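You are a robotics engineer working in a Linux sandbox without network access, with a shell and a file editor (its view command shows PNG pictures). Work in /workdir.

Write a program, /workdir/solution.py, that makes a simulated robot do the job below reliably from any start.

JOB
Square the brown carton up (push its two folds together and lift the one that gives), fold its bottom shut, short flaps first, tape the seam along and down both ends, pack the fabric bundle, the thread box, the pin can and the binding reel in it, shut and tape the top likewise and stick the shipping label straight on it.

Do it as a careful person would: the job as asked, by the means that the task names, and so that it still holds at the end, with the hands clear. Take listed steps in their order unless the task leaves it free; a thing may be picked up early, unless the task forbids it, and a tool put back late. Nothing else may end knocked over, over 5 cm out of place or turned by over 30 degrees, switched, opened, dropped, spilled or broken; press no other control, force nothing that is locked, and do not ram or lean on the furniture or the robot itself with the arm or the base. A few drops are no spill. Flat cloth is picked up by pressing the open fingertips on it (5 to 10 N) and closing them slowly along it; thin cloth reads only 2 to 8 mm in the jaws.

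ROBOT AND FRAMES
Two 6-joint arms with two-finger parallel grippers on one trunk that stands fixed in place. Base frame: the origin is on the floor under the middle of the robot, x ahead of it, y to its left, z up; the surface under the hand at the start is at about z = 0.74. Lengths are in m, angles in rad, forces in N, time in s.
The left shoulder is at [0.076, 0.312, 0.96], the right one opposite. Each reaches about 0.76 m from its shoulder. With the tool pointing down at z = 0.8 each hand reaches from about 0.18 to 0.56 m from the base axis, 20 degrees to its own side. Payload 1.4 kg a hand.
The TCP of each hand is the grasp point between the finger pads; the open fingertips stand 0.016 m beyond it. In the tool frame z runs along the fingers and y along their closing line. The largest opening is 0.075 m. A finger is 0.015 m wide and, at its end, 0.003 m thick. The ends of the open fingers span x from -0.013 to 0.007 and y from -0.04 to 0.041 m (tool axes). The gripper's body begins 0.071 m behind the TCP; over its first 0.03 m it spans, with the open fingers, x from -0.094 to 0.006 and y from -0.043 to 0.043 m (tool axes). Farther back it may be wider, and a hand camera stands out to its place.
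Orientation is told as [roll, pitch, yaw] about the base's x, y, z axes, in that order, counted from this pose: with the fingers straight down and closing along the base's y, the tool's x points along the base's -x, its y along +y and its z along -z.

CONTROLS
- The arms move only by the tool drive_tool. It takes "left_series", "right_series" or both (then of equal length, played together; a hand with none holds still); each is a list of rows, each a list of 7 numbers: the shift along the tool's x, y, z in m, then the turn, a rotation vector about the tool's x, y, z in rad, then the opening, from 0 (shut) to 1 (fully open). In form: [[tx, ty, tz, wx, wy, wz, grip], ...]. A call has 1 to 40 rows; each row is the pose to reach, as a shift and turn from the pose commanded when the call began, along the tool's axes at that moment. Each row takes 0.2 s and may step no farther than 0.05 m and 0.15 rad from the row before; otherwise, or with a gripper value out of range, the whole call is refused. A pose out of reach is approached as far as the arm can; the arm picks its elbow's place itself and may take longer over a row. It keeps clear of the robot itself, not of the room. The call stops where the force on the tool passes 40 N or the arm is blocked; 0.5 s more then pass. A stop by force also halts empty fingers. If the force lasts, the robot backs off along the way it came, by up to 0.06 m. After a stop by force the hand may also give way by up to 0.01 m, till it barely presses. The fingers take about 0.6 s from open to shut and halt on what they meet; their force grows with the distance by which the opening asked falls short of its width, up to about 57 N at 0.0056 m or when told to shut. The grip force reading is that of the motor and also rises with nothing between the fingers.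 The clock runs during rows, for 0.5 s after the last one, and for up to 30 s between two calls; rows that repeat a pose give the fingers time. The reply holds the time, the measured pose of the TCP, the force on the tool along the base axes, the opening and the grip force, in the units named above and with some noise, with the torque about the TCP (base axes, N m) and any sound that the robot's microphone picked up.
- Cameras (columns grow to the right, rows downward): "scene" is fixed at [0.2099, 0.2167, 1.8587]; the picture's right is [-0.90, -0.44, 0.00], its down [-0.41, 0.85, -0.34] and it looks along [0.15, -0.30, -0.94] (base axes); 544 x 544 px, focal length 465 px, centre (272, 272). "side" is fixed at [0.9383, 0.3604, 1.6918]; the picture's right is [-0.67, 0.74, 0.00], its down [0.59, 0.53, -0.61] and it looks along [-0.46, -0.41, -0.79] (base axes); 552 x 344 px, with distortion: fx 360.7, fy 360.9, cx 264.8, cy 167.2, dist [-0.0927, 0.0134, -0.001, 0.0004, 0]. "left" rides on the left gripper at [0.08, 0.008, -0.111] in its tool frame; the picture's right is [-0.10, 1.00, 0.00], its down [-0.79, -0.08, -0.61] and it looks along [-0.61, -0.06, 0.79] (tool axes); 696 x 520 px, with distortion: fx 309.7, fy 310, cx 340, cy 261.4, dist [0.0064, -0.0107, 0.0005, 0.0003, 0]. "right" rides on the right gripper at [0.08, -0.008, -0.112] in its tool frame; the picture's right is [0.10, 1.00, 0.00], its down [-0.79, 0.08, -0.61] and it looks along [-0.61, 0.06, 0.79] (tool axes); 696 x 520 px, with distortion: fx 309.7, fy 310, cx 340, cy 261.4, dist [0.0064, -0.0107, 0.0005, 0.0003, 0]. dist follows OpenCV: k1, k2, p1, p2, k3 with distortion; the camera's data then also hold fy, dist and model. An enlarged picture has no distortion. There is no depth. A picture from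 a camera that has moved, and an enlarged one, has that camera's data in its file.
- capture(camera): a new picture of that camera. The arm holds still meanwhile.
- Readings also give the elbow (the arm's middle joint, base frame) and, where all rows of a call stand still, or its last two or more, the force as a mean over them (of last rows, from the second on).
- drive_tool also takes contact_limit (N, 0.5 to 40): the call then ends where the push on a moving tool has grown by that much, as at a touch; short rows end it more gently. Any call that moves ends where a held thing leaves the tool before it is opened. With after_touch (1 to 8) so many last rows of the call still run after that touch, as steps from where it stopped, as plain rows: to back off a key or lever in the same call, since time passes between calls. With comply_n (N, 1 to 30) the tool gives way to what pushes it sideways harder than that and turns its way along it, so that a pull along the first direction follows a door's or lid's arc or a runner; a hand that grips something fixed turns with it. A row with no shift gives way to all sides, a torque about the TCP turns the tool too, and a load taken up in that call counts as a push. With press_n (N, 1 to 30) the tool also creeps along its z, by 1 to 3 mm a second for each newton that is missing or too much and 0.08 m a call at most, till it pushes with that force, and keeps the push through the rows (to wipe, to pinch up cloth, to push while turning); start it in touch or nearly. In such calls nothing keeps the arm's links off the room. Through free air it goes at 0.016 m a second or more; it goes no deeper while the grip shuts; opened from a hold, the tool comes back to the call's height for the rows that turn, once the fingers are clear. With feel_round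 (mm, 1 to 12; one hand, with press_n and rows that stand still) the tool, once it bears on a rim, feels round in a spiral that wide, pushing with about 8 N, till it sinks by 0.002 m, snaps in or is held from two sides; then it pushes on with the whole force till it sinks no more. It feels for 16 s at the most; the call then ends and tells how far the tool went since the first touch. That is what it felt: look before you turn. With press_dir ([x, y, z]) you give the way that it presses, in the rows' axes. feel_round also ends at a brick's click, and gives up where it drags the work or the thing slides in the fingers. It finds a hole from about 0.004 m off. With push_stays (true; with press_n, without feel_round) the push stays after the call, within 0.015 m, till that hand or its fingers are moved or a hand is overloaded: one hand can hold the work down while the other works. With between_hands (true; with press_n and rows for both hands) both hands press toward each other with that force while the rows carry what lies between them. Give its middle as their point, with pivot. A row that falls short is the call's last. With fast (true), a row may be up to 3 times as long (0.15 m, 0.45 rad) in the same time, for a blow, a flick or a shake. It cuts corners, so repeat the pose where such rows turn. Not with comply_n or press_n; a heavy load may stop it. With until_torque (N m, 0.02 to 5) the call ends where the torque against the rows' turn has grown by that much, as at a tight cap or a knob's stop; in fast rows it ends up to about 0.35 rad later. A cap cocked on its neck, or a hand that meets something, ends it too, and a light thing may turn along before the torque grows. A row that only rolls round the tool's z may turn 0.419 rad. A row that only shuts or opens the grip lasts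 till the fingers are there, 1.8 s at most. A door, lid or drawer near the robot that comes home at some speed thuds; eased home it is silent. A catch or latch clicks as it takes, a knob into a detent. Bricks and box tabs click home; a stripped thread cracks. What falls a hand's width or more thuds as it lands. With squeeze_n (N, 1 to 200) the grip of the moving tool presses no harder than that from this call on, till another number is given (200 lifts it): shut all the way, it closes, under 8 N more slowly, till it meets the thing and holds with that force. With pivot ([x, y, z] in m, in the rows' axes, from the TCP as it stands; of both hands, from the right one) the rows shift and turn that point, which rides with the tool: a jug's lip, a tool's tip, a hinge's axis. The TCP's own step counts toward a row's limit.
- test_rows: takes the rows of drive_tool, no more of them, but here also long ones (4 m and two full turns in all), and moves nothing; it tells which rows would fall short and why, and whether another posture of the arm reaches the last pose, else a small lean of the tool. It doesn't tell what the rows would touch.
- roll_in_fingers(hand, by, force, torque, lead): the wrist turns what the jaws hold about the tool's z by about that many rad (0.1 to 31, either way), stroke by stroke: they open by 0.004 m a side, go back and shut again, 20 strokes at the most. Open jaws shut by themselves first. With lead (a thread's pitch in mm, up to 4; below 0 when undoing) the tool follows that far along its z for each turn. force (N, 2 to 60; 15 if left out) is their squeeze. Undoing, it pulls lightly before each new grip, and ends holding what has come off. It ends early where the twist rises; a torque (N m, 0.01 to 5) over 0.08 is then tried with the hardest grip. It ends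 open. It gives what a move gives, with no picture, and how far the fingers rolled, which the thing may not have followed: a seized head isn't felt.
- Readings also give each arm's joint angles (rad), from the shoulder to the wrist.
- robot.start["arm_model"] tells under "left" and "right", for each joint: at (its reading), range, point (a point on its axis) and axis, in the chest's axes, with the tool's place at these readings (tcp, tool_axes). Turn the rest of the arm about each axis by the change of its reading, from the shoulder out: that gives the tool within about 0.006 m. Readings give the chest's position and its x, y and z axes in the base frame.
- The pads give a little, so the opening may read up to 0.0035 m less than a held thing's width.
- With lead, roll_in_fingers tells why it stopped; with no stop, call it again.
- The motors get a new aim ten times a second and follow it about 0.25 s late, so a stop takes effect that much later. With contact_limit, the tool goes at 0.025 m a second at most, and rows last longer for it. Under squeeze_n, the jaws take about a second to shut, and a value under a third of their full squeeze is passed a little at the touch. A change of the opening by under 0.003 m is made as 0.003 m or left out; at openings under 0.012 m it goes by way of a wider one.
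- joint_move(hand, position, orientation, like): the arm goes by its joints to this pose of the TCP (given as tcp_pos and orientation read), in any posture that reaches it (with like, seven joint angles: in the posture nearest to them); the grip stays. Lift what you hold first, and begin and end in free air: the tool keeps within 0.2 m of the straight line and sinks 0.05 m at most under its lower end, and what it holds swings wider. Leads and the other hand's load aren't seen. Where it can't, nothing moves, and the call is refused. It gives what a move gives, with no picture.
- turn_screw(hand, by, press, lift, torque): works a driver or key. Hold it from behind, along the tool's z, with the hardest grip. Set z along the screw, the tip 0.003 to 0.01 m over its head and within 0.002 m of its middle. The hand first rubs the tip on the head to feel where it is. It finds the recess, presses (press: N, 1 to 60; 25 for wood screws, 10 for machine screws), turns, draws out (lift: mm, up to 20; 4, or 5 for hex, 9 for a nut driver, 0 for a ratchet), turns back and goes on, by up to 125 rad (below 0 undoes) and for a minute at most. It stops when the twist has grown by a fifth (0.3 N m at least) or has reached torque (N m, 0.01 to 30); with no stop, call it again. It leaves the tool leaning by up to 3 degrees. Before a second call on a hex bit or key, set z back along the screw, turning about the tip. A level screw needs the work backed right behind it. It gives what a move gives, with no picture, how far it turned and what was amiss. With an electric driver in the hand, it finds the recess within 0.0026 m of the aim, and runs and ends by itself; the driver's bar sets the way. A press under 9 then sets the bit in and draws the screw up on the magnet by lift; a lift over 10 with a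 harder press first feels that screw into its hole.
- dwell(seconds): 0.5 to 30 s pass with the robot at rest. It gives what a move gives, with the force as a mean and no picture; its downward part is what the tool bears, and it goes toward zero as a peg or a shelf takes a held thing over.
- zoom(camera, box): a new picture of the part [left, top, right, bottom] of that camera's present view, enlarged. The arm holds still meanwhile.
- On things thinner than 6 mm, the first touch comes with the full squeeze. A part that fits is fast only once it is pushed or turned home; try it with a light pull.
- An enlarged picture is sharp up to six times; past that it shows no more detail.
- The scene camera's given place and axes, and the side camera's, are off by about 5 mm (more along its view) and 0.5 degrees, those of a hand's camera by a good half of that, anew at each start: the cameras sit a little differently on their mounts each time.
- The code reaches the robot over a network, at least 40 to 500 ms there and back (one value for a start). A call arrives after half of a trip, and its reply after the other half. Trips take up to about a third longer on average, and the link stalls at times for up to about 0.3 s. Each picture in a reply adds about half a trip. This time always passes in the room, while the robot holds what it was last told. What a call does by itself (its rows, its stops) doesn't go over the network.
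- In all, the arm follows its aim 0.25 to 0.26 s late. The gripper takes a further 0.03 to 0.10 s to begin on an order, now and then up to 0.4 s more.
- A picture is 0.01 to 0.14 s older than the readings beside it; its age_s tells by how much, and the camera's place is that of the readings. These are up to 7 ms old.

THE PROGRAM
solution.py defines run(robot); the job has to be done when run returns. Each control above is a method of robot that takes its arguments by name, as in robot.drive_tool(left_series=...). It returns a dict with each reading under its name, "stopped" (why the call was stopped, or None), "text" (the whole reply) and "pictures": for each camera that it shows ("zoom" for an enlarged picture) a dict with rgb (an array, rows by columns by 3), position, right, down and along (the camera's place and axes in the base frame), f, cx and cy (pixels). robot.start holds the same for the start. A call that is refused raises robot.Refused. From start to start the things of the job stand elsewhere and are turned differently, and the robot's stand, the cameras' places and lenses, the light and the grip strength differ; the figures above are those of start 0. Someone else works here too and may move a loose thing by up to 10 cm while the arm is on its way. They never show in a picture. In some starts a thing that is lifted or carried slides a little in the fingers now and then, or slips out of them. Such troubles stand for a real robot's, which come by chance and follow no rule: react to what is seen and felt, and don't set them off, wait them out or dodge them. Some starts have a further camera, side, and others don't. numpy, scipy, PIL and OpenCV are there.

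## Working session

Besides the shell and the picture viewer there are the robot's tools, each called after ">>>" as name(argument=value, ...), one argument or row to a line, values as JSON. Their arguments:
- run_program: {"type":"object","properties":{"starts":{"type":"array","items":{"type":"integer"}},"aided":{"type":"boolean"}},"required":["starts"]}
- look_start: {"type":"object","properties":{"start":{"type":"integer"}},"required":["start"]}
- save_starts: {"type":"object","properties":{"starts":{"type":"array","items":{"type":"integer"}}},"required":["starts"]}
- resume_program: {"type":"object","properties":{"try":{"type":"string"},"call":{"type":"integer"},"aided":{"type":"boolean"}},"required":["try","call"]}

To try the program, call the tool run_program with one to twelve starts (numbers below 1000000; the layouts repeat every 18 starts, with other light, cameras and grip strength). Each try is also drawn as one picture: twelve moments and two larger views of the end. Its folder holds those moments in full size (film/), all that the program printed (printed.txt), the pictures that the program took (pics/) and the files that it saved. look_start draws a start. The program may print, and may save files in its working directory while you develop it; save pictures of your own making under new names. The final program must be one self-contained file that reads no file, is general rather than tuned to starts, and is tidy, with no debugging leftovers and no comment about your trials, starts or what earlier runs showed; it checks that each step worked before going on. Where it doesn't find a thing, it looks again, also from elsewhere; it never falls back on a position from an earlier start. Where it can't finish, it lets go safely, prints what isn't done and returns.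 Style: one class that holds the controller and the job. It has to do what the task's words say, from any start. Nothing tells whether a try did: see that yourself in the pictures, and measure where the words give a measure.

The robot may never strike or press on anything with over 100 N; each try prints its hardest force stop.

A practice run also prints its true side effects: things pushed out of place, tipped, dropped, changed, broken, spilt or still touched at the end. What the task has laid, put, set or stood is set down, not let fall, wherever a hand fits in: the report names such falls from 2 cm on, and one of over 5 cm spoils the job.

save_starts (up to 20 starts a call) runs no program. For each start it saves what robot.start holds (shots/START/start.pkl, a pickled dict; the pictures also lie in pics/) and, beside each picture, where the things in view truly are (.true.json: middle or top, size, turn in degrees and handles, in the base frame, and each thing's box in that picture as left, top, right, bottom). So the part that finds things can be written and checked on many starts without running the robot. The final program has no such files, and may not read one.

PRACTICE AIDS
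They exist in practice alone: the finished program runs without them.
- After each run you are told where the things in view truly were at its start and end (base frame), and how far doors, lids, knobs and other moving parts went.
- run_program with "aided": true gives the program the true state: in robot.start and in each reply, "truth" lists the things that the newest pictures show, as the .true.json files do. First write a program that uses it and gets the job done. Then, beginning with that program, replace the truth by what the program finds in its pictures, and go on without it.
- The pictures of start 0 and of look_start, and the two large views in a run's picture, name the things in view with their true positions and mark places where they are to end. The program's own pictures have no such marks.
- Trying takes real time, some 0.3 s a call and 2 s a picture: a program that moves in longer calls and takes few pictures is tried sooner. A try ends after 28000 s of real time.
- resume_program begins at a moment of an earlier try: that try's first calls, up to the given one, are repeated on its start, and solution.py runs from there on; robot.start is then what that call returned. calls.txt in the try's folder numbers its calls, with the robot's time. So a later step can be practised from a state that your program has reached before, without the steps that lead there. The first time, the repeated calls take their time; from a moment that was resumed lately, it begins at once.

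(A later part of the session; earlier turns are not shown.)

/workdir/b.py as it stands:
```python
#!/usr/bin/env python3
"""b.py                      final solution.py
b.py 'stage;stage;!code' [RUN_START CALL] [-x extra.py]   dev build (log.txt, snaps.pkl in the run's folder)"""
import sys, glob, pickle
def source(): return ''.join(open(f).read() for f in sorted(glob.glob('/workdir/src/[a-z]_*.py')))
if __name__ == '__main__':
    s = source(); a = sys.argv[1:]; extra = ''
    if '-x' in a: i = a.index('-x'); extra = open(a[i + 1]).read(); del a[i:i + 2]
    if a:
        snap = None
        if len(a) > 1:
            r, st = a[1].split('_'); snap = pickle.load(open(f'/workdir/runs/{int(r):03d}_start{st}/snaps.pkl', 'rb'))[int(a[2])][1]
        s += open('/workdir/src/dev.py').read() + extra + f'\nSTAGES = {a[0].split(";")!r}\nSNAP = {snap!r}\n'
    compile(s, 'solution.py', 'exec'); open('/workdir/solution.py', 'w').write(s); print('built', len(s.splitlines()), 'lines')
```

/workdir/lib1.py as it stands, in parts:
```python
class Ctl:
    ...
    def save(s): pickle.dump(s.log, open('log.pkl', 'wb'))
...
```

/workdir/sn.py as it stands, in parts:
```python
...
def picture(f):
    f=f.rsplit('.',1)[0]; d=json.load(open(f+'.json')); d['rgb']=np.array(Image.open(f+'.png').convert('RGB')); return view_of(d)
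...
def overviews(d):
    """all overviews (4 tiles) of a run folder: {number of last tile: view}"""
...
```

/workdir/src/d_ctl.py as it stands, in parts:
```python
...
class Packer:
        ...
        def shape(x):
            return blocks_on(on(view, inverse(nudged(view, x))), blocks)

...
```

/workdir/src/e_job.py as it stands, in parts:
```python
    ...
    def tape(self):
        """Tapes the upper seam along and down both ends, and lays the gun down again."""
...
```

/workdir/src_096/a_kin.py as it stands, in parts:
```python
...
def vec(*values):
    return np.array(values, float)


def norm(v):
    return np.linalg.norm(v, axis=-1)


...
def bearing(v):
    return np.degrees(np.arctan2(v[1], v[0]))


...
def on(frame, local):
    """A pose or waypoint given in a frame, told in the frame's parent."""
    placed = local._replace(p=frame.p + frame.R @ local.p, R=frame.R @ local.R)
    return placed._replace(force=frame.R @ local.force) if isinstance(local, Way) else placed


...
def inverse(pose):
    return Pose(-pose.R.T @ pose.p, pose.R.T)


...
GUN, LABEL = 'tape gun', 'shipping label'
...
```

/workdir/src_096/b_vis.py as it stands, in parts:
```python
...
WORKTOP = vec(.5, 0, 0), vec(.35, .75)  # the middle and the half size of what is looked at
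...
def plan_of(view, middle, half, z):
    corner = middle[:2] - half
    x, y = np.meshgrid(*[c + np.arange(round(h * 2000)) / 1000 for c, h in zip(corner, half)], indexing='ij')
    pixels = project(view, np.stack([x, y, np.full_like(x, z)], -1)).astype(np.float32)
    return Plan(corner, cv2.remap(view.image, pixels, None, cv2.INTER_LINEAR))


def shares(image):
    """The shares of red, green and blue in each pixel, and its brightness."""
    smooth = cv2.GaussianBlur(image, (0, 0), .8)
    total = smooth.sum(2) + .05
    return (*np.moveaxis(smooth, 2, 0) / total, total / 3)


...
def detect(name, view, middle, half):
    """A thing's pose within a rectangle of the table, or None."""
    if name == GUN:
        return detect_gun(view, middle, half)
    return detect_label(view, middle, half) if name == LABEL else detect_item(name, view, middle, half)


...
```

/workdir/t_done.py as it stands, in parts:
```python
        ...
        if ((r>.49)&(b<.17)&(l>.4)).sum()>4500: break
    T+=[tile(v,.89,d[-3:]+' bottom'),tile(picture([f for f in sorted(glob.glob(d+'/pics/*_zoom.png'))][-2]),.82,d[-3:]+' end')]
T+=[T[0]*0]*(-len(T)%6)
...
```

```bash
cd /workdir && export OMP_NUM_THREADS=1 && cat > t_ver.py <<'EOF'
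from sn import *
import sys
T=[]
def tile(v,c,h,z,t,w):
    im=cv2.resize(np.clip(plan_of(v,vec(*c,0),vec(*h),z).image[::-1,::-1]*190,0,255).astype(np.uint8),(w,200),interpolation=cv2.INTER_AREA); cv2.putText(im,t,(3,14),0,.5,(255,0,0),1); return im
for d in sorted(sum([glob.glob('runs/'+a) for a in sys.argv[1:]],[])):
    o=overviews(d); ks=sorted(o); V={k:o[k]() for k in ks}; col={}; tape={}
    for k in ks[6:]:
        r,g,b,l=shares(plan_of(V[k],vec(.46,-.05,0),vec(.09,.14),.78).image)
        pink=((b-g>.025)&(r-g>.08)).sum()
        col[k]=(pink>200)*(((b-g>.06)&(g>r)).sum()>120)*1, pink
        r,g,b,l=shares(plan_of(V[k],vec(.46,-.05,0),vec(.1,.1),.9).image); tape[k]=np.percentile(r-b,93)
    first=min(k for k in ks[6:] if col[k][1]>200)
    kb=max([k for k in ks[6:] if k<first],key=tape.get)
    top=max(c[1] for c in col.values() if c[0]) if any(c[0] for c in col.values()) else 0
    kp=max([k for k in col if col[k][0] and col[k][1]>.8*top] or [first])
    last=picture(sorted(glob.glob(d+'/pics/*_zoom.png'))[-1])
    a=detect(GUN,V[ks[1]],*WORKTOP); z=detect(GUN,last,*WORKTOP) or detect(GUN,V[ks[-1]],*WORKTOP)
    off=a and z and on(inverse(a),z)
    print(d[-3:],'gun off',off and f'{norm(off.p)*1000:.0f} mm {bearing(off.R[:,0]):.0f} deg',end='; ')
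    film=np.array(Image.open(sorted(glob.glob(d+'/film/*.png'))[-1]).convert('RGB')); h,w=film.shape[:2]
    T.append(np.hstack([tile(V[kb],(.46,-.05),(.17,.17),.89,d[-3:],200),tile(V[kp],(.46,-.05),(.15,.15),.8,'',200),tile(V[ks[-1]],(.46,-.02),(.17,.17),.83,'',200),cv2.resize(film[:,(w-h)//2:(w+h)//2],(200,200),interpolation=cv2.INTER_AREA)]))
T+=[T[0]*0]*(len(T)%2)
Image.fromarray(np.vstack([np.hstack(T[i:i+2]) for i in range(0,len(T),2)])).save('v/m.png')
EOF
python3 t_ver.py '100_*'
```

```text
264 gun off 8 mm 0 deg; 265 gun off 8 mm 1 deg; 266 gun off 3 mm -1 deg; 268 gun off 4 mm -2 deg; 269 gun off 9 mm 3 deg; 271 gun off 5 mm 0 deg; 272 gun off 4 mm 1 deg; 274 gun off 13 mm 1 deg; 277 gun off 6 mm -1 deg; 280 gun off 7 mm -1 deg; 281 gun off 3 mm 0 deg; 295 gun off 2 mm 1 deg; 
```

View /workdir/v/m.png

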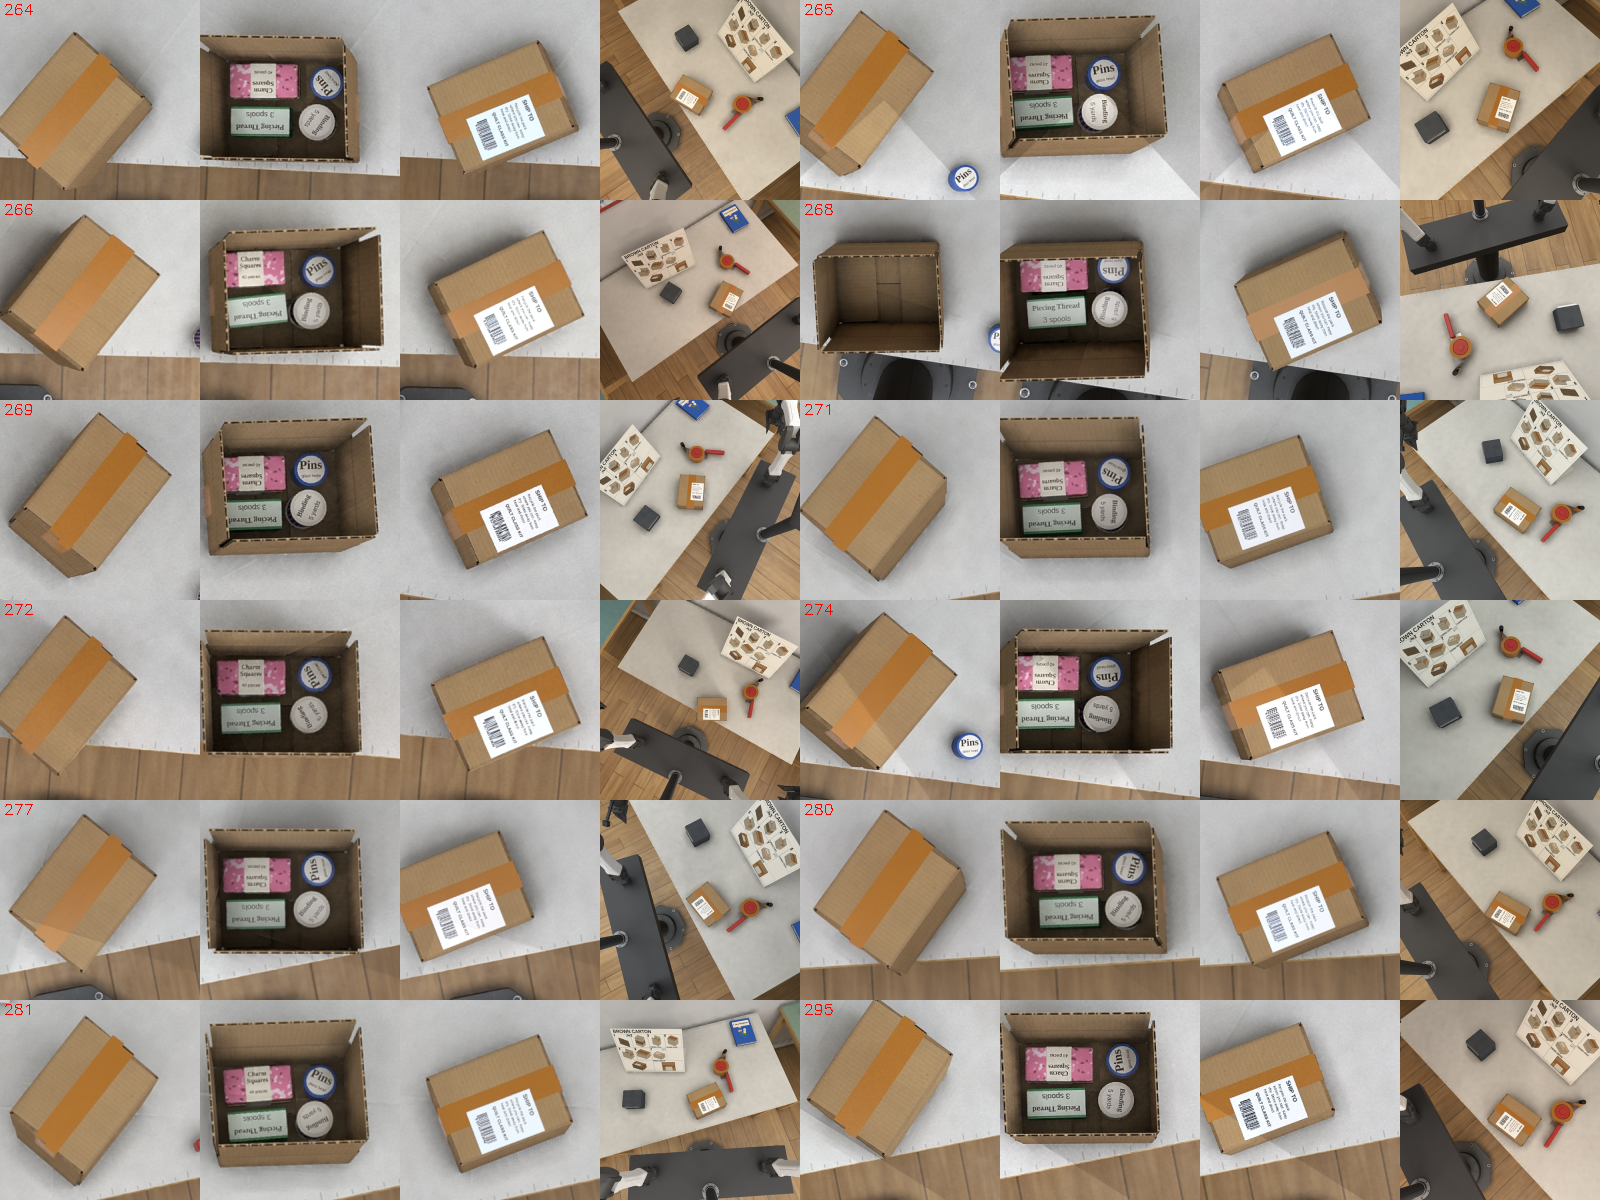

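```bash
cd /workdir && export OMP_NUM_THREADS=1 && cmp solution.py final_100.py && echo same && cat t_gap.py && cat t_ver.py && ls runs | tail -20
```

```text
same
from sn import *
import sys
for s in sys.argv[1:]:
    d=glob.glob('runs/09[89]_*'+s)[0]
    o=overviews(d); T=[]
    for k in sorted(o):
        pl=plan_of(o[k](),vec(.46,-.05,0),vec(.19,.19),.86)
        im=cv2.resize(np.clip(pl.image[::-1,::-1]*190,0,255).astype(np.uint8),(170,170),interpolation=cv2.INTER_AREA); cv2.putText(im,f'{s} {k}',(3,14),0,.5,(255,0,0),1); T.append(im)
    T+=[T[0]*0]*(-len(T)%10)
    Image.fromarray(np.vstack([np.hstack(T[i:i+10]) for i in range(0,len(T),10)])).save(f'v/all{s}.png')
    print(s,len(o))
from sn import *
import sys
T=[]
def tile(v,c,h,z,t,w):
    im=cv2.resize(np.clip(plan_of(v,vec(*c,0),vec(*h),z).image[::-1,::-1]*190,0,255).astype(np.uint8),(w,200),interpolation=cv2.INTER_AREA); cv2.putText(im,t,(3,14),0,.5,(255,0,0),1); return im
for d in sorted(sum([glob.glob('runs/'+a) for a in sys.argv[1:]],[])):
    o=overviews(d); ks=sorted(o); V={k:o[k]() for k in ks}; col={}; tape={}
    for k in ks[6:]:
        r,g,b,l=shares(plan_of(V[k],vec(.46,-.05,0),vec(.09,.14),.78).image)
        pink=((b-g>.025)&(r-g>.08)).sum()
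        col[k]=(pink>200)*(((b-g>.06)&(g>r)).sum()>120)*1, pink
        r,g,b,l=shares(plan_of(V[k],vec(.46,-.05,0),vec(.1,.1),.9).image); tape[k]=np.percentile(r-b,93)
    first=min(k for k in ks[6:] if col[k][1]>200)
    kb=max([k for k in ks[6:] if k<first],key=tape.get)
    top=max(c[1] for c in col.values() if c[0]) if any(c[0] for c in col.values()) else 0
    kp=max([k for k in col if col[k][0] and col[k][1]>.8*top] or [first])
    last=picture(sorted(glob.glob(d+'/pics/*_zoom.png'))[-1])
    a=detect(GUN,V[ks[1]],*WORKTOP); z=detect(GUN,last,*WORKTOP) or detect(GUN,V[ks[-1]],*WORKTOP)
    off=a and z and on(inverse(a),z)
    print(d[-3:],'gun off',off and f'{norm(off.p)*1000:.0f} mm {bearing(off.R[:,0]):.0f} deg',end='; ')
    film=np.array(Image.open(sorted(glob.glob(d+'/film/*.png'))[-1]).convert('RGB')); h,w=film.shape[:2]
    T.append(np.hstack([tile(V[kb],(.46,-.05),(.17,.17),.89,d[-3:],200),tile(V[kp],(.46,-.05),(.15,.15),.8,'',200),tile(V[ks[-1]],(.46,-.02),(.17,.17),.83,'',200),cv2.resize(film[:,(w-h)//2:(w+h)//2],(200,200),interpolation=cv2.INTER_AREA)]))
T+=[T[0]*0]*(len(T)%2)
Image.fromarray(np.vstack([np.hstack(T[i:i+2]) for i in range(0,len(T),2)])).save('v/m.png')
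098_start260
098_start261
098_start262
098_start263
099_start258
099_start259
099_start260
099_start263
100_start264
100_start265
100_start266
100_start268
100_start269
100_start271
100_start272
100_start274
100_start277
100_start280
100_start281
100_start295
```

```bash
cd /workdir && export OMP_NUM_THREADS=1 && sed -i "s#runs/09\[89\]_\*#runs/10*_*#" t_gap.py && python3 t_gap.py 268
```

```text
268 28
```

View /workdir/v/all268.png

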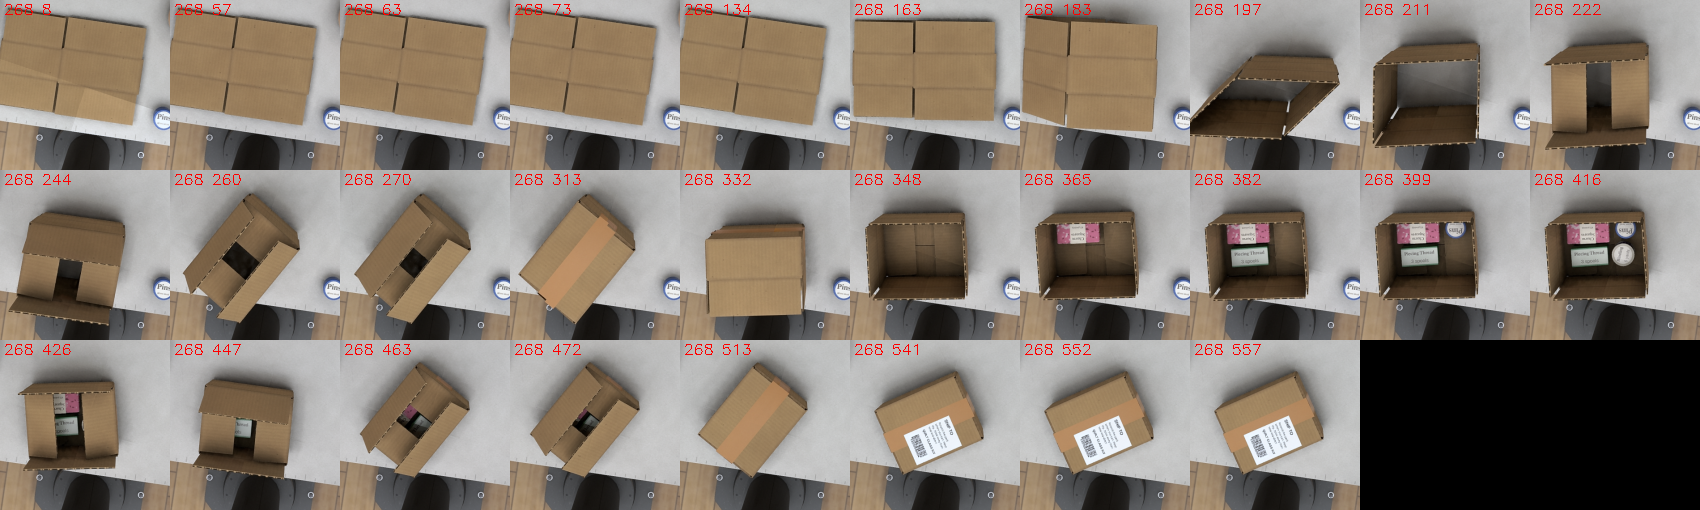

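>>> run_program(
  starts=[267,270,273,275,276,278,279],
)

```text
start 267: the program ran to its end; ended at 1237 s after 514 calls; force stops 0; side effects: none; picture: runs/101_start267/film.png
truly, at the start (base frame, m): brown carton middle [0.459, -0.006, 0.742], turned -102.0 degrees; fabric bundle middle [0.628, 0.018, 0.756], turned 80.0 degrees; brown carton inside top [0.422, 0.002, 0.821], turned -102.0 degrees; thread box middle [0.497, 0.188, 0.755], turned -108.0 degrees; pin can middle [0.3, -0.307, 0.753], turned -102.0 degrees; binding reel middle [0.244, -0.455, 0.757], turned 177.0 degrees; shipping label middle [0.587, 0.174, 0.815], turned -102.0 degrees; brown carton back bottom flap middle [0.345, -0.141, 0.751], turned to 0.0 degrees (shut 90.0, open 0.0); brown carton back wall middle [0.427, -0.158, 0.751], turned to 178.0 degrees (shut 90.0, open 0.0); brown carton front bottom flap middle [0.378, 0.012, 0.742], turned to 0.0 degrees (shut 90.0, open 0.0); brown carton left bottom flap middle [0.386, 0.034, 0.748], turned to 0.0 degrees (shut 90.0, open 0.0); brown carton back top flap middle [0.508, -0.175, 0.751], turned to 0.0 degrees (shut 90.0, open 0.0); brown carton left wall middle [0.464, 0.018, 0.748], turned to 2.0 degrees (shut 90.0, open 0.0); brown carton front top flap middle [0.541, -0.023, 0.742], turned to 0.0 degrees (shut 90.0, open 0.0); brown carton left top flap middle [0.542, 0.001, 0.748], turned to 0.0 degrees (shut 90.0, open 0.0); red tape gun middle [0.508, -0.398, 0.769], turned -2.0 degrees
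truly, at the end (base frame, m): brown carton middle [0.534, -0.079, 0.785], turned -68.0 degrees; fabric bundle middle [0.487, -0.064, 0.763], turned 113.0 degrees; brown carton inside top [0.46, -0.11, 0.748], turned -68.0 degrees; thread box middle [0.43, -0.08, 0.762], turned 112.0 degrees; pin can middle [0.525, -0.15, 0.76], turned 126.0 degrees; binding reel middle [0.464, -0.163, 0.764], turned -132.0 degrees; shipping label middle [0.423, -0.118, 0.831], turned -158.0 degrees
truly, parts that move: brown carton back bottom flap turns from 90 (shut) to 0 (open) degrees: 0 at the start, -7.4 to 90.3 on the way, 90 at the end; brown carton back wall turns from 90 (shut) to 0 (open) degrees: 178 at the start, 45 to 178 on the way, 90.4 at the end; brown carton front bottom flap turns from 90 (shut) to 0 (open) degrees: 0 at the start, -7 to 90.3 on the way, 90 at the end; brown carton left bottom flap turns from 90 (shut) to 0 (open) degrees: 0 at the start, 0 to 143.9 on the way, 89.7 at the end; brown carton back top flap turns from 90 (shut) to 0 (open) degrees: 0 at the start, -7.9 to 90.3 on the way, 90.2 at the end; brown carton left wall turns from 90 (shut) to 0 (open) degrees: 2 at the start, 2 to 135 on the way, 89.6 at the end; brown carton front top flap turns from 90 (shut) to 0 (open) degrees: 0 at the start, -15.1 to 90.3 on the way, 90.2 at the end; brown carton left top flap turns from 90 (shut) to 0 (open) degrees: 0 at the start, -1.5 to 123.6 on the way, 89.9 at the end
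Trying again, as a pose is out of reach of the right hand.

start 270: the program ran to its end; ended at 921 s after 481 calls; force stops 1, the hardest at 40 N; side effects: none; picture: runs/101_start270/film.png
truly, at the start (base frame, m): brown carton middle [0.461, 0.054, 0.742], turned -98.0 degrees; fabric bundle middle [0.379, 0.241, 0.756], turned -48.0 degrees; brown carton inside top [0.424, 0.059, 0.821], turned -98.0 degrees; thread box middle [0.493, 0.341, 0.755], turned -98.0 degrees; pin can middle [0.317, -0.277, 0.753], turned -61.0 degrees; binding reel middle [0.306, -0.437, 0.757], turned 66.0 degrees; shipping label middle [0.575, 0.243, 0.815], turned -98.0 degrees; brown carton back bottom flap middle [0.358, -0.09, 0.751], turned to 0.0 degrees (shut 90.0, open 0.0); brown carton back wall middle [0.441, -0.1, 0.751], turned to 178.0 degrees (shut 90.0, open 0.0); brown carton front bottom flap middle [0.378, 0.065, 0.742], turned to 0.0 degrees (shut 90.0, open 0.0); brown carton left bottom flap middle [0.385, 0.088, 0.748], turned to 0.0 degrees (shut 90.0, open 0.0); brown carton left wall middle [0.464, 0.078, 0.748], turned to 2.0 degrees (shut 90.0, open 0.0); brown carton back top flap middle [0.523, -0.111, 0.751], turned to 0.0 degrees (shut 90.0, open 0.0); brown carton front top flap middle [0.544, 0.043, 0.742], turned to 0.0 degrees (shut 90.0, open 0.0); brown carton left top flap middle [0.543, 0.067, 0.748], turned to 0.0 degrees (shut 90.0, open 0.0)
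truly, at the end (base frame, m): brown carton middle [0.521, 0.011, 0.785], turned -39.0 degrees; fabric bundle middle [0.467, 0.0, 0.763], turned 140.0 degrees; brown carton inside top [0.471, -0.05, 0.748], turned -39.0 degrees; thread box middle [0.421, -0.043, 0.762], turned 138.0 degrees; pin can middle [0.544, -0.058, 0.76], turned -176.0 degrees; binding reel middle [0.495, -0.098, 0.764], turned 177.0 degrees; shipping label middle [0.575, 0.243, 0.815], turned -98.0 degrees
truly, parts that move: brown carton back bottom flap turns from 90 (shut) to 0 (open) degrees: 0 at the start, -7.7 to 90.3 on the way, 90 at the end; brown carton back wall turns from 90 (shut) to 0 (open) degrees: 178 at the start, 45 to 178 on the way, 90.2 at the end; brown carton front bottom flap turns from 90 (shut) to 0 (open) degrees: 0 at the start, -3.7 to 90.3 on the way, 90 at the end; brown carton left bottom flap turns from 90 (shut) to 0 (open) degrees: 0 at the start, 0 to 145.8 on the way, 89.7 at the end; brown carton left wall turns from 90 (shut) to 0 (open) degrees: 2 at the start, 2 to 135 on the way, 89.8 at the end; brown carton back top flap turns from 90 (shut) to 0 (open) degrees: 0 at the start, -6.8 to 90.3 on the way, 52.1 at the end; brown carton front top flap turns from 90 (shut) to 0 (open) degrees: 0 at the start, -12.4 to 90.3 on the way, 52.1 at the end; brown carton left top flap turns from 90 (shut) to 0 (open) degrees: 0 at the start, -1.2 to 123.6 on the way, 87.3 at the end
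Trying again, as a move was stopped in row 27 (left hand): the force on the tool passed its limit at 40 N (the readings are from after the stop); the commanded pose is now the measured one.
Trying again, as a thing has slipped out of the jaws.
Trying again, as the tape gun is nowhere to be seen.
Stopped, as the tape gun is nowhere to be seen. Still to do: tape its top, stick the label on, put the tape gun back.

start 273: the program ran to its end; ended at 1058 s after 515 calls; force stops 0; side effects: none; picture: runs/101_start273/film.png
truly, at the start (base frame, m): brown carton middle [0.545, -0.106, 0.742], turned -126.0 degrees; fabric bundle middle [0.432, 0.191, 0.756], turned -159.0 degrees; brown carton inside top [0.514, -0.084, 0.821], turned -126.0 degrees; thread box middle [0.42, 0.054, 0.755], turned -120.0 degrees; pin can middle [0.344, -0.315, 0.753], turned -68.0 degrees; binding reel middle [0.292, -0.455, 0.757], turned 132.0 degrees; shipping label middle [0.659, 0.099, 0.815], turned -133.0 degrees; brown carton right bottom flap middle [0.375, -0.204, 0.744], turned to -0.0 degrees (shut 90.0, open 0.0); brown carton back bottom flap middle [0.386, -0.183, 0.751], turned to 0.0 degrees (shut 90.0, open 0.0); brown carton right wall middle [0.439, -0.251, 0.744], turned to 2.0 degrees (shut 90.0, open 0.0); brown carton back wall middle [0.453, -0.232, 0.751], turned to 178.0 degrees (shut 90.0, open 0.0); brown carton back top flap middle [0.52, -0.281, 0.751], turned to 0.0 degrees (shut 90.0, open 0.0); brown carton front bottom flap middle [0.477, -0.057, 0.742], turned to 0.0 degrees (shut 90.0, open 0.0); brown carton left bottom flap middle [0.494, -0.04, 0.748], turned to 0.0 degrees (shut 90.0, open 0.0); brown carton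 left wall middle [0.558, -0.087, 0.748], turned to 2.0 degrees (shut 90.0, open 0.0); red tape gun middle [0.508, -0.516, 0.769], turned 3.0 degrees
truly, at the end (base frame, m): brown carton middle [0.533, -0.024, 0.785], turned -68.0 degrees; fabric bundle middle [0.485, -0.008, 0.763], turned 111.0 degrees; brown carton inside top [0.459, -0.054, 0.748], turned -68.0 degrees; thread box middle [0.422, -0.027, 0.762], turned 110.0 degrees; pin can middle [0.521, -0.097, 0.76], turned -47.0 degrees; binding reel middle [0.46, -0.106, 0.764], turned -174.0 degrees; shipping label middle [0.424, -0.064, 0.831], turned -158.0 degrees; red tape gun middle [0.505, -0.51, 0.769], turned 3.0 degrees
truly, parts that move: brown carton right bottom flap turns from 90 (shut) to 0 (open) degrees: -0 at the start, -0 to 114 on the way, 89.8 at the end; brown carton back bottom flap turns from 90 (shut) to 0 (open) degrees: 0 at the start, -7.2 to 90.3 on the way, 90 at the end; brown carton right wall turns from 90 (shut) to 0 (open) degrees: 2 at the start, 2 to 135 on the way, 89.8 at the end; brown carton back wall turns from 90 (shut) to 0 (open) degrees: 178 at the start, 45 to 178 on the way, 90.2 at the end; brown carton back top flap turns from 90 (shut) to 0 (open) degrees: 0 at the start, -6.2 to 90.3 on the way, 90.2 at the end; brown carton front bottom flap turns from 90 (shut) to 0 (open) degrees: 0 at the start, -5.5 to 90.3 on the way, 90 at the end; brown carton left bottom flap turns from 90 (shut) to 0 (open) degrees: 0 at the start, 0 to 141 on the way, 89.7 at the end; brown carton left wall turns from 90 (shut) to 0 (open) degrees: 2 at the start, 2 to 135 on the way, 89.8 at the end
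Trying again, as the thread box has moved.

start 275: the program ran to its end; ended at 1011 s after 502 calls; force stops 0; side effects: none; picture: runs/101_start275/film.png
truly, at the start (base frame, m): brown carton middle [0.499, 0.164, 0.742], turned -90.0 degrees; fabric bundle middle [0.415, 0.359, 0.756], turned 75.0 degrees; brown carton inside top [0.462, 0.164, 0.821], turned -90.0 degrees; thread box middle [0.518, 0.42, 0.755], turned -93.0 degrees; pin can middle [0.438, -0.167, 0.753], turned -144.0 degrees; binding reel middle [0.44, -0.312, 0.757], turned 58.0 degrees; shipping label middle [0.635, 0.4, 0.815], turned -76.0 degrees; brown carton back bottom flap middle [0.417, 0.008, 0.751], turned to 0.0 degrees (shut 90.0, open 0.0); brown carton right bottom flap middle [0.421, -0.016, 0.744], turned to -0.0 degrees (shut 90.0, open 0.0); brown carton back wall middle [0.5, 0.008, 0.751], turned to 178.0 degrees (shut 90.0, open 0.0); brown carton front bottom flap middle [0.416, 0.164, 0.742], turned to 0.0 degrees (shut 90.0, open 0.0); brown carton left bottom flap middle [0.42, 0.187, 0.748], turned to 0.0 degrees (shut 90.0, open 0.0); brown carton back top flap middle [0.584, 0.009, 0.751], turned to 0.0 degrees (shut 90.0, open 0.0); brown carton left wall middle [0.499, 0.188, 0.748], turned to 2.0 degrees (shut 90.0, open 0.0); brown carton front top flap middle [0.583, 0.165, 0.742], turned to 0.0 degrees (shut 90.0, open 0.0); brown carton left top flap middle [0.578, 0.188, 0.748], turned to 0.0 degrees (shut 90.0, open 0.0)
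truly, at the end (base frame, m): brown carton middle [0.518, 0.004, 0.785], turned -67.0 degrees; fabric bundle middle [0.468, 0.022, 0.763], turned -69.0 degrees; brown carton inside top [0.445, -0.028, 0.748], turned -67.0 degrees; thread box middle [0.407, 0.0, 0.762], turned 113.0 degrees; pin can middle [0.506, -0.071, 0.76], turned 150.0 degrees; binding reel middle [0.443, -0.079, 0.764], turned 140.0 degrees; shipping label middle [0.409, -0.043, 0.831], turned -157.0 degrees
truly, parts that move: brown carton back bottom flap turns from 90 (shut) to 0 (open) degrees: 0 at the start, -7.9 to 90.3 on the way, 90 at the end; brown carton right bottom flap turns from 90 (shut) to 0 (open) degrees: -0 at the start, -0 to 90 on the way, 89.9 at the end; brown carton back wall turns from 90 (shut) to 0 (open) degrees: 178 at the start, 45 to 178 on the way, 90.6 at the end; brown carton front bottom flap turns from 90 (shut) to 0 (open) degrees: 0 at the start, -3.1 to 90.3 on the way, 90 at the end; brown carton left bottom flap turns from 90 (shut) to 0 (open) degrees: 0 at the start, -0.2 to 147.9 on the way, 89.7 at the end; brown carton back top flap turns from 90 (shut) to 0 (open) degrees: 0 at the start, -6.8 to 90.3 on the way, 90.2 at the end; brown carton left wall turns from 90 (shut) to 0 (open) degrees: 2 at the start, 2 to 135 on the way, 89.4 at the end; brown carton front top flap turns from 90 (shut) to 0 (open) degrees: 0 at the start, -13.6 to 90.3 on the way, 90.2 at the end

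start 276: the program ran to its end; ended at 1022 s after 494 calls; force stops 0; side effects: none; picture: runs/101_start276/film.png
truly, at the start (base frame, m): brown carton middle [0.505, 0.148, 0.742], turned -85.0 degrees; fabric bundle middle [0.358, 0.318, 0.756], turned -87.0 degrees; brown carton inside top [0.467, 0.145, 0.821], turned -85.0 degrees; thread box middle [0.486, 0.345, 0.755], turned -91.0 degrees; pin can middle [0.461, -0.346, 0.753], turned -111.0 degrees; binding reel middle [0.399, -0.196, 0.757], turned -11.0 degrees; shipping label middle [0.576, 0.357, 0.815], turned -85.0 degrees; brown carton left bottom flap middle [0.423, 0.166, 0.748], turned to 0.0 degrees (shut 90.0, open 0.0); brown carton front bottom flap middle [0.421, 0.142, 0.742], turned to 0.0 degrees (shut 90.0, open 0.0); brown carton left wall middle [0.503, 0.172, 0.748], turned to 2.0 degrees (shut 90.0, open 0.0); label feeder middle [0.602, 0.359, 0.777], turned -85.0 degrees; brown carton left top flap middle [0.582, 0.178, 0.748], turned to 0.0 degrees (shut 90.0, open 0.0); brown carton front top flap middle [0.588, 0.155, 0.742], turned to 0.0 degrees (shut 90.0, open 0.0); brown carton back bottom flap middle [0.434, -0.014, 0.751], turned to 0.0 degrees (shut 90.0, open 0.0); brown carton right bottom flap middle [0.44, -0.037, 0.744], turned to -0.0 degrees (shut 90.0, open 0.0); brown carton back wall middle [0.517, -0.007, 0.751], turned to 178.0 degrees (shut 90.0, open 0.0)
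truly, at the end (base frame, m): brown carton middle [0.529, 0.009, 0.785], turned -65.0 degrees; fabric bundle middle [0.475, 0.03, 0.763], turned 115.0 degrees; brown carton inside top [0.457, -0.025, 0.748], turned -65.0 degrees; thread box middle [0.422, 0.0, 0.762], turned 117.0 degrees; pin can middle [0.52, -0.063, 0.76], turned -86.0 degrees; binding reel middle [0.462, -0.076, 0.764], turned 103.0 degrees; shipping label middle [0.424, -0.04, 0.831], turned -155.0 degrees
truly, parts that move: brown carton left bottom flap turns from 90 (shut) to 0 (open) degrees: 0 at the start, 0 to 146.4 on the way, 89.7 at the end; brown carton front bottom flap turns from 90 (shut) to 0 (open) degrees: 0 at the start, -4.6 to 90.3 on the way, 90 at the end; brown carton left wall turns from 90 (shut) to 0 (open) degrees: 2 at the start, 2 to 135 on the way, 89.5 at the end; brown carton left top flap turns from 90 (shut) to 0 (open) degrees: 0 at the start, -1.1 to 123.6 on the way, 89.9 at the end; brown carton front top flap turns from 90 (shut) to 0 (open) degrees: 0 at the start, -14.4 to 90.3 on the way, 90.2 at the end; brown carton back bottom flap turns from 90 (shut) to 0 (open) degrees: 0 at the start, -7.4 to 90.3 on the way, 90 at the end; brown carton right bottom flap turns from 90 (shut) to 0 (open) degrees: -0 at the start, -0 to 146.5 on the way, 89.9 at the end; brown carton back wall turns from 90 (shut) to 0 (open) degrees: 178 at the start, 45 to 178 on the way, 90.5 at the end

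start 278: the program ran to its end; ended at 1233 s after 511 calls; force stops 0; side effects: none; picture: runs/101_start278/film.png
truly, at the start (base frame, m): fabric bundle middle [0.411, 0.406, 0.756], turned 69.0 degrees; brown carton inside top [0.516, 0.153, 0.821], turned -111.0 degrees; thread box middle [0.508, 0.41, 0.755], turned -86.0 degrees; pin can middle [0.408, -0.163, 0.753], turned 148.0 degrees; binding reel middle [0.403, -0.258, 0.757], turned -123.0 degrees; shipping label middle [0.597, 0.444, 0.815], turned -77.0 degrees; brown carton right bottom flap middle [0.412, 0.001, 0.744], turned to -0.0 degrees (shut 90.0, open 0.0); brown carton back bottom flap middle [0.417, 0.024, 0.751], turned to 0.0 degrees (shut 90.0, open 0.0); brown carton back wall middle [0.495, -0.006, 0.751], turned to 178.0 degrees (shut 90.0, open 0.0); brown carton back top flap middle [0.573, -0.036, 0.751], turned to 0.0 degrees (shut 90.0, open 0.0); brown carton front bottom flap middle [0.474, 0.17, 0.742], turned to 0.0 degrees (shut 90.0, open 0.0); brown carton left bottom flap middle [0.486, 0.19, 0.748], turned to 0.0 degrees (shut 90.0, open 0.0); brown carton left wall middle [0.56, 0.161, 0.748], turned to 2.0 degrees (shut 90.0, open 0.0); brown carton front top flap middle [0.629, 0.109, 0.742], turned to 0.0 degrees (shut 90.0, open 0.0); brown carton left top flap middle [0.634, 0.132, 0.748], turned to 0.0 degrees (shut 90.0, open 0.0)
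truly, at the end (base frame, m): brown carton middle [0.538, 0.015, 0.785], turned -68.0 degrees; fabric bundle middle [0.486, 0.032, 0.763], turned -70.0 degrees; brown carton inside top [0.465, -0.016, 0.748], turned -68.0 degrees; thread box middle [0.427, 0.013, 0.762], turned -68.0 degrees; pin can middle [0.527, -0.061, 0.76], turned 132.0 degrees; binding reel middle [0.464, -0.064, 0.764], turned -14.0 degrees; shipping label middle [0.426, -0.02, 0.831], turned -157.0 degrees
truly, parts that move: brown carton right bottom flap turns from 90 (shut) to 0 (open) degrees: -0 at the start, -0 to 90 on the way, 89.8 at the end; brown carton back bottom flap turns from 90 (shut) to 0 (open) degrees: 0 at the start, -8.6 to 90.3 on the way, 90 at the end; brown carton back wall turns from 90 (shut) to 0 (open) degrees: 178 at the start, 45 to 178 on the way, 90.3 at the end; brown carton back top flap turns from 90 (shut) to 0 (open) degrees: 0 at the start, -6 to 90.3 on the way, 90.2 at the end; brown carton front bottom flap turns from 90 (shut) to 0 (open) degrees: 0 at the start, -4.9 to 90.3 on the way, 90 at the end; brown carton left bottom flap turns from 90 (shut) to 0 (open) degrees: 0 at the start, -0.3 to 144.6 on the way, 89.7 at the end; brown carton left wall turns from 90 (shut) to 0 (open) degrees: 2 at the start, 2 to 135 on the way, 89.7 at the end; brown carton front top flap turns from 90 (shut) to 0 (open) degrees: 0 at the start, -12.6 to 90.3 on the way, 90.2 at the end

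start 279: the program ran to its end; ended at 1070 s after 530 calls; force stops 0; side effects: none; picture: runs/101_start279/film.png
truly, at the start (base frame, m): brown carton middle [0.456, 0.074, 0.742], turned -90.0 degrees; fabric bundle middle [0.356, 0.353, 0.756], turned -99.0 degrees; brown carton inside top [0.418, 0.074, 0.821], turned -90.0 degrees; thread box middle [0.44, 0.332, 0.755], turned 73.0 degrees; pin can middle [0.33, -0.262, 0.753], turned -1.0 degrees; binding reel middle [0.333, -0.344, 0.757], turned -143.0 degrees; shipping label middle [0.543, 0.277, 0.815], turned -90.0 degrees; brown carton back bottom flap middle [0.374, -0.082, 0.751], turned to 0.0 degrees (shut 90.0, open 0.0); brown carton back wall middle [0.457, -0.082, 0.751], turned to 178.0 degrees (shut 90.0, open 0.0); brown carton left bottom flap middle [0.376, 0.097, 0.748], turned to 0.0 degrees (shut 90.0, open 0.0); brown carton front bottom flap middle [0.373, 0.074, 0.742], turned to 0.0 degrees (shut 90.0, open 0.0); brown carton left wall middle [0.456, 0.098, 0.748], turned to 2.0 degrees (shut 90.0, open 0.0); brown carton back top flap middle [0.54, -0.081, 0.751], turned to 0.0 degrees (shut 90.0, open 0.0); label feeder middle [0.569, 0.277, 0.777], turned -90.0 degrees; brown carton left top flap middle [0.535, 0.098, 0.748], turned to 0.0 degrees (shut 90.0, open 0.0); brown carton front top flap middle [0.539, 0.075, 0.742], turned to 0.0 degrees (shut 90.0, open 0.0)
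truly, at the end (base frame, m): brown carton middle [0.531, -0.021, 0.785], turned -66.0 degrees; fabric bundle middle [0.477, -0.006, 0.763], turned 112.0 degrees; brown carton inside top [0.458, -0.054, 0.748], turned -66.0 degrees; thread box middle [0.414, -0.024, 0.762], turned -67.0 degrees; pin can middle [0.518, -0.092, 0.76], turned 163.0 degrees; binding reel middle [0.458, -0.104, 0.764], turned -31.0 degrees; shipping label middle [0.423, -0.064, 0.831], turned -156.0 degrees
truly, parts that move: brown carton back bottom flap turns from 90 (shut) to 0 (open) degrees: 0 at the start, -9.6 to 90.3 on the way, 90 at the end; brown carton back wall turns from 90 (shut) to 0 (open) degrees: 178 at the start, 45 to 178 on the way, 90.2 at the end; brown carton left bottom flap turns from 90 (shut) to 0 (open) degrees: 0 at the start, 0 to 147.5 on the way, 89.7 at the end; brown carton front bottom flap turns from 90 (shut) to 0 (open) degrees: 0 at the start, -4.7 to 90.3 on the way, 90 at the end; brown carton left wall turns from 90 (shut) to 0 (open) degrees: 2 at the start, 2 to 135 on the way, 89.8 at the end; brown carton back top flap turns from 90 (shut) to 0 (open) degrees: 0 at the start, -7.4 to 90.3 on the way, 90.2 at the end; brown carton left top flap turns from 90 (shut) to 0 (open) degrees: 0 at the start, -1.4 to 123.6 on the way, 89.9 at the end; brown carton front top flap turns from 90 (shut) to 0 (open) degrees: 0 at the start, -15.1 to 90.3 on the way, 90.2 at the end
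Trying again, as the fingers are not on the folds.
Trying again, as a thing has slipped out of the jaws.
```

View /workdir/runs/101_start270/film.png

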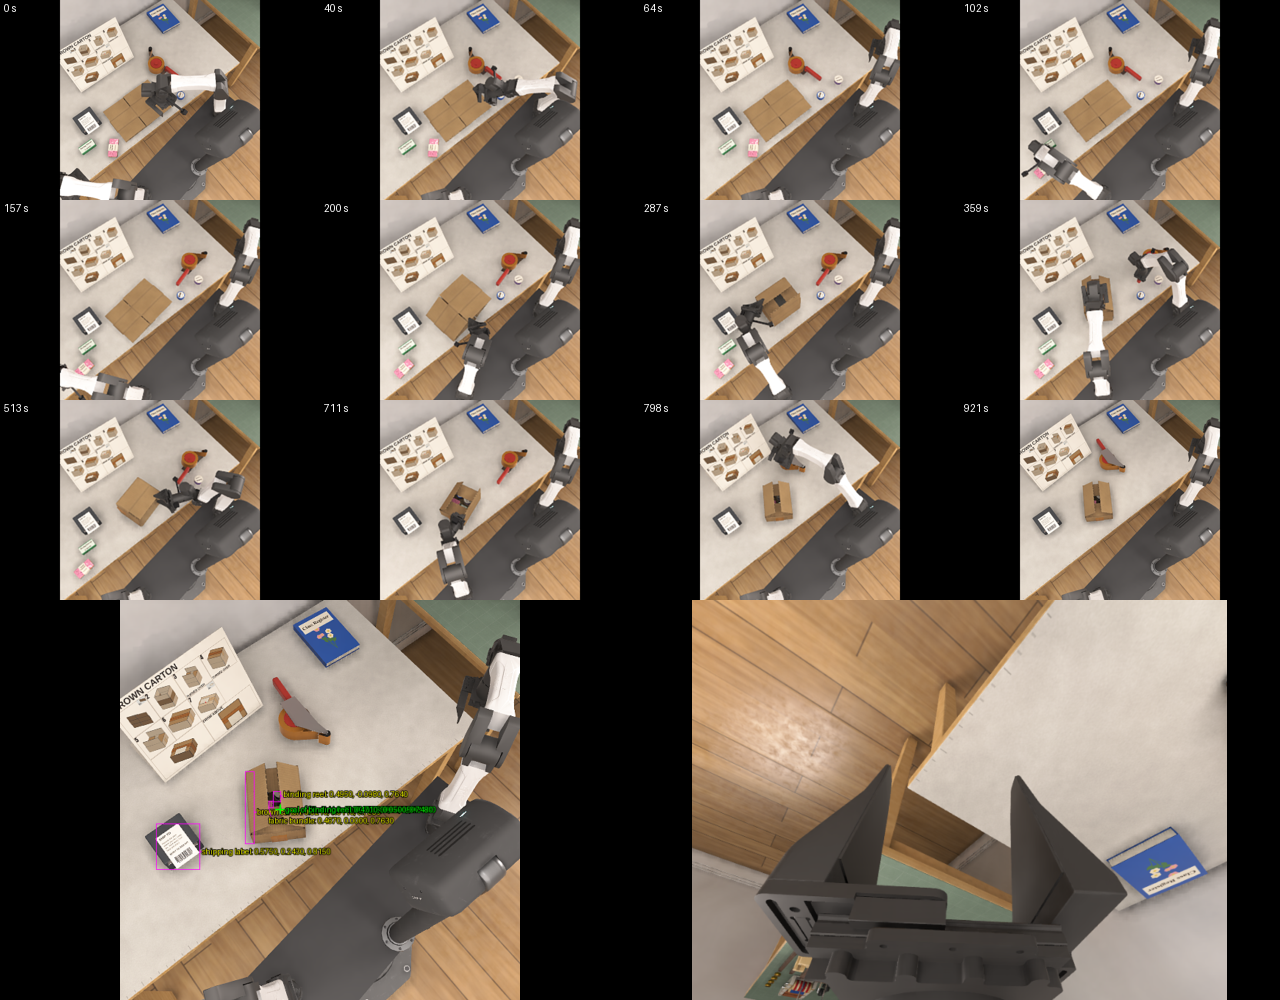

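```bash
cd /workdir && export OMP_NUM_THREADS=1 && tail -50 runs/101_start270/calls.txt | cut -c1-260; ls runs/101_start270/pics | tail -30; python3 t_ver.py '101_*'; wc -l solution.py; ls src; cat b.py
```

```text
432 830.5 s capture
433 833.7 s drive_tool
434 833.8 s capture
435 840.0 s drive_tool
436 840.1 s capture
437 847.0 s drive_tool
438 847.1 s capture
439 849.5 s drive_tool
440 849.6 s capture
441 855.4 s drive_tool
442 855.5 s zoom
443 855.8 s zoom
444 856.0 s zoom
445 856.1 s zoom
446 856.2 s zoom
447 856.5 s zoom
448 856.6 s zoom
449 856.8 s zoom
450 856.9 s zoom
451 857.1 s zoom
452 863.0 s drive_tool
453 863.0 s capture
454 866.0 s drive_tool
455 866.1 s capture
456 868.4 s drive_tool
457 868.4 s capture
458 871.5 s drive_tool
459 871.6 s capture
460 873.2 s drive_tool
461 873.3 s capture
462 875.5 s drive_tool
463 875.6 s capture
464 877.8 s drive_tool
465 877.9 s capture
466 883.8 s drive_tool
467 889.9 s drive_tool
468 890.0 s capture
469 893.6 s drive_tool
470 893.7 s capture
471 895.7 s drive_tool
472 895.8 s capture
473 899.0 s drive_tool
474 899.1 s capture
475 905.4 s drive_tool
476 905.5 s capture
477 912.3 s drive_tool
478 912.4 s capture
479 914.9 s drive_tool
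480 915.0 s capture
481 920.8 s drive_tool
502_zoom.json
502_zoom.png
504_right.json
504_right.png
506_right.json
506_right.png
508_right.json
508_right.png
510_right.json
510_right.png
512_right.json
512_right.png
514_right.json
514_right.png
516_right.json
516_right.png
520_left.json
520_left.png
522_left.json
522_left.png
524_left.json
524_left.png
526_left.json
526_left.png
528_left.json
528_left.png
530_left.json
530_left.png
532_left.json
532_left.png
267 gun off 4 mm 0 deg; 270 gun off None; 273 gun off 6 mm -0 deg; 275 gun off 10 mm -1 deg; 276 gun off 3 mm -0 deg; 278 gun off 12 mm -0 deg; 279 gun off 8 mm 2 deg; 2027 solution.py
a_kin.py
b_vis.py
c_way.py
d_ctl.py
dev.py
e_job.py
z_run.py
#!/usr/bin/env python3
"""b.py                      final solution.py
b.py 'stage;stage;!code' [RUN_START CALL] [-x extra.py]   dev build (log.txt, snaps.pkl in the run's folder)"""
import sys, glob, pickle
def source(): return ''.join(open(f).read() for f in sorted(glob.glob('/workdir/src/[a-z]_*.py')))
if __name__ == '__main__':
    s = source(); a = sys.argv[1:]; extra = ''
    if '-x' in a: i = a.index('-x'); extra = open(a[i + 1]).read(); del a[i:i + 2]
    if a:
        snap = None
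        if len(a) > 1:
            r, st = a[1].split('_'); snap = pickle.load(open(f'/workdir/runs/{int(r):03d}_start{st}/snaps.pkl', 'rb'))[int(a[2])][1]
        s += open('/workdir/src/dev.py').read() + extra + f'\nSTAGES = {a[0].split(";")!r}\nSNAP = {snap!r}\n'
    compile(s, 'solution.py', 'exec'); open('/workdir/solution.py', 'w').write(s); print('built', len(s.splitlines()), 'lines')
```

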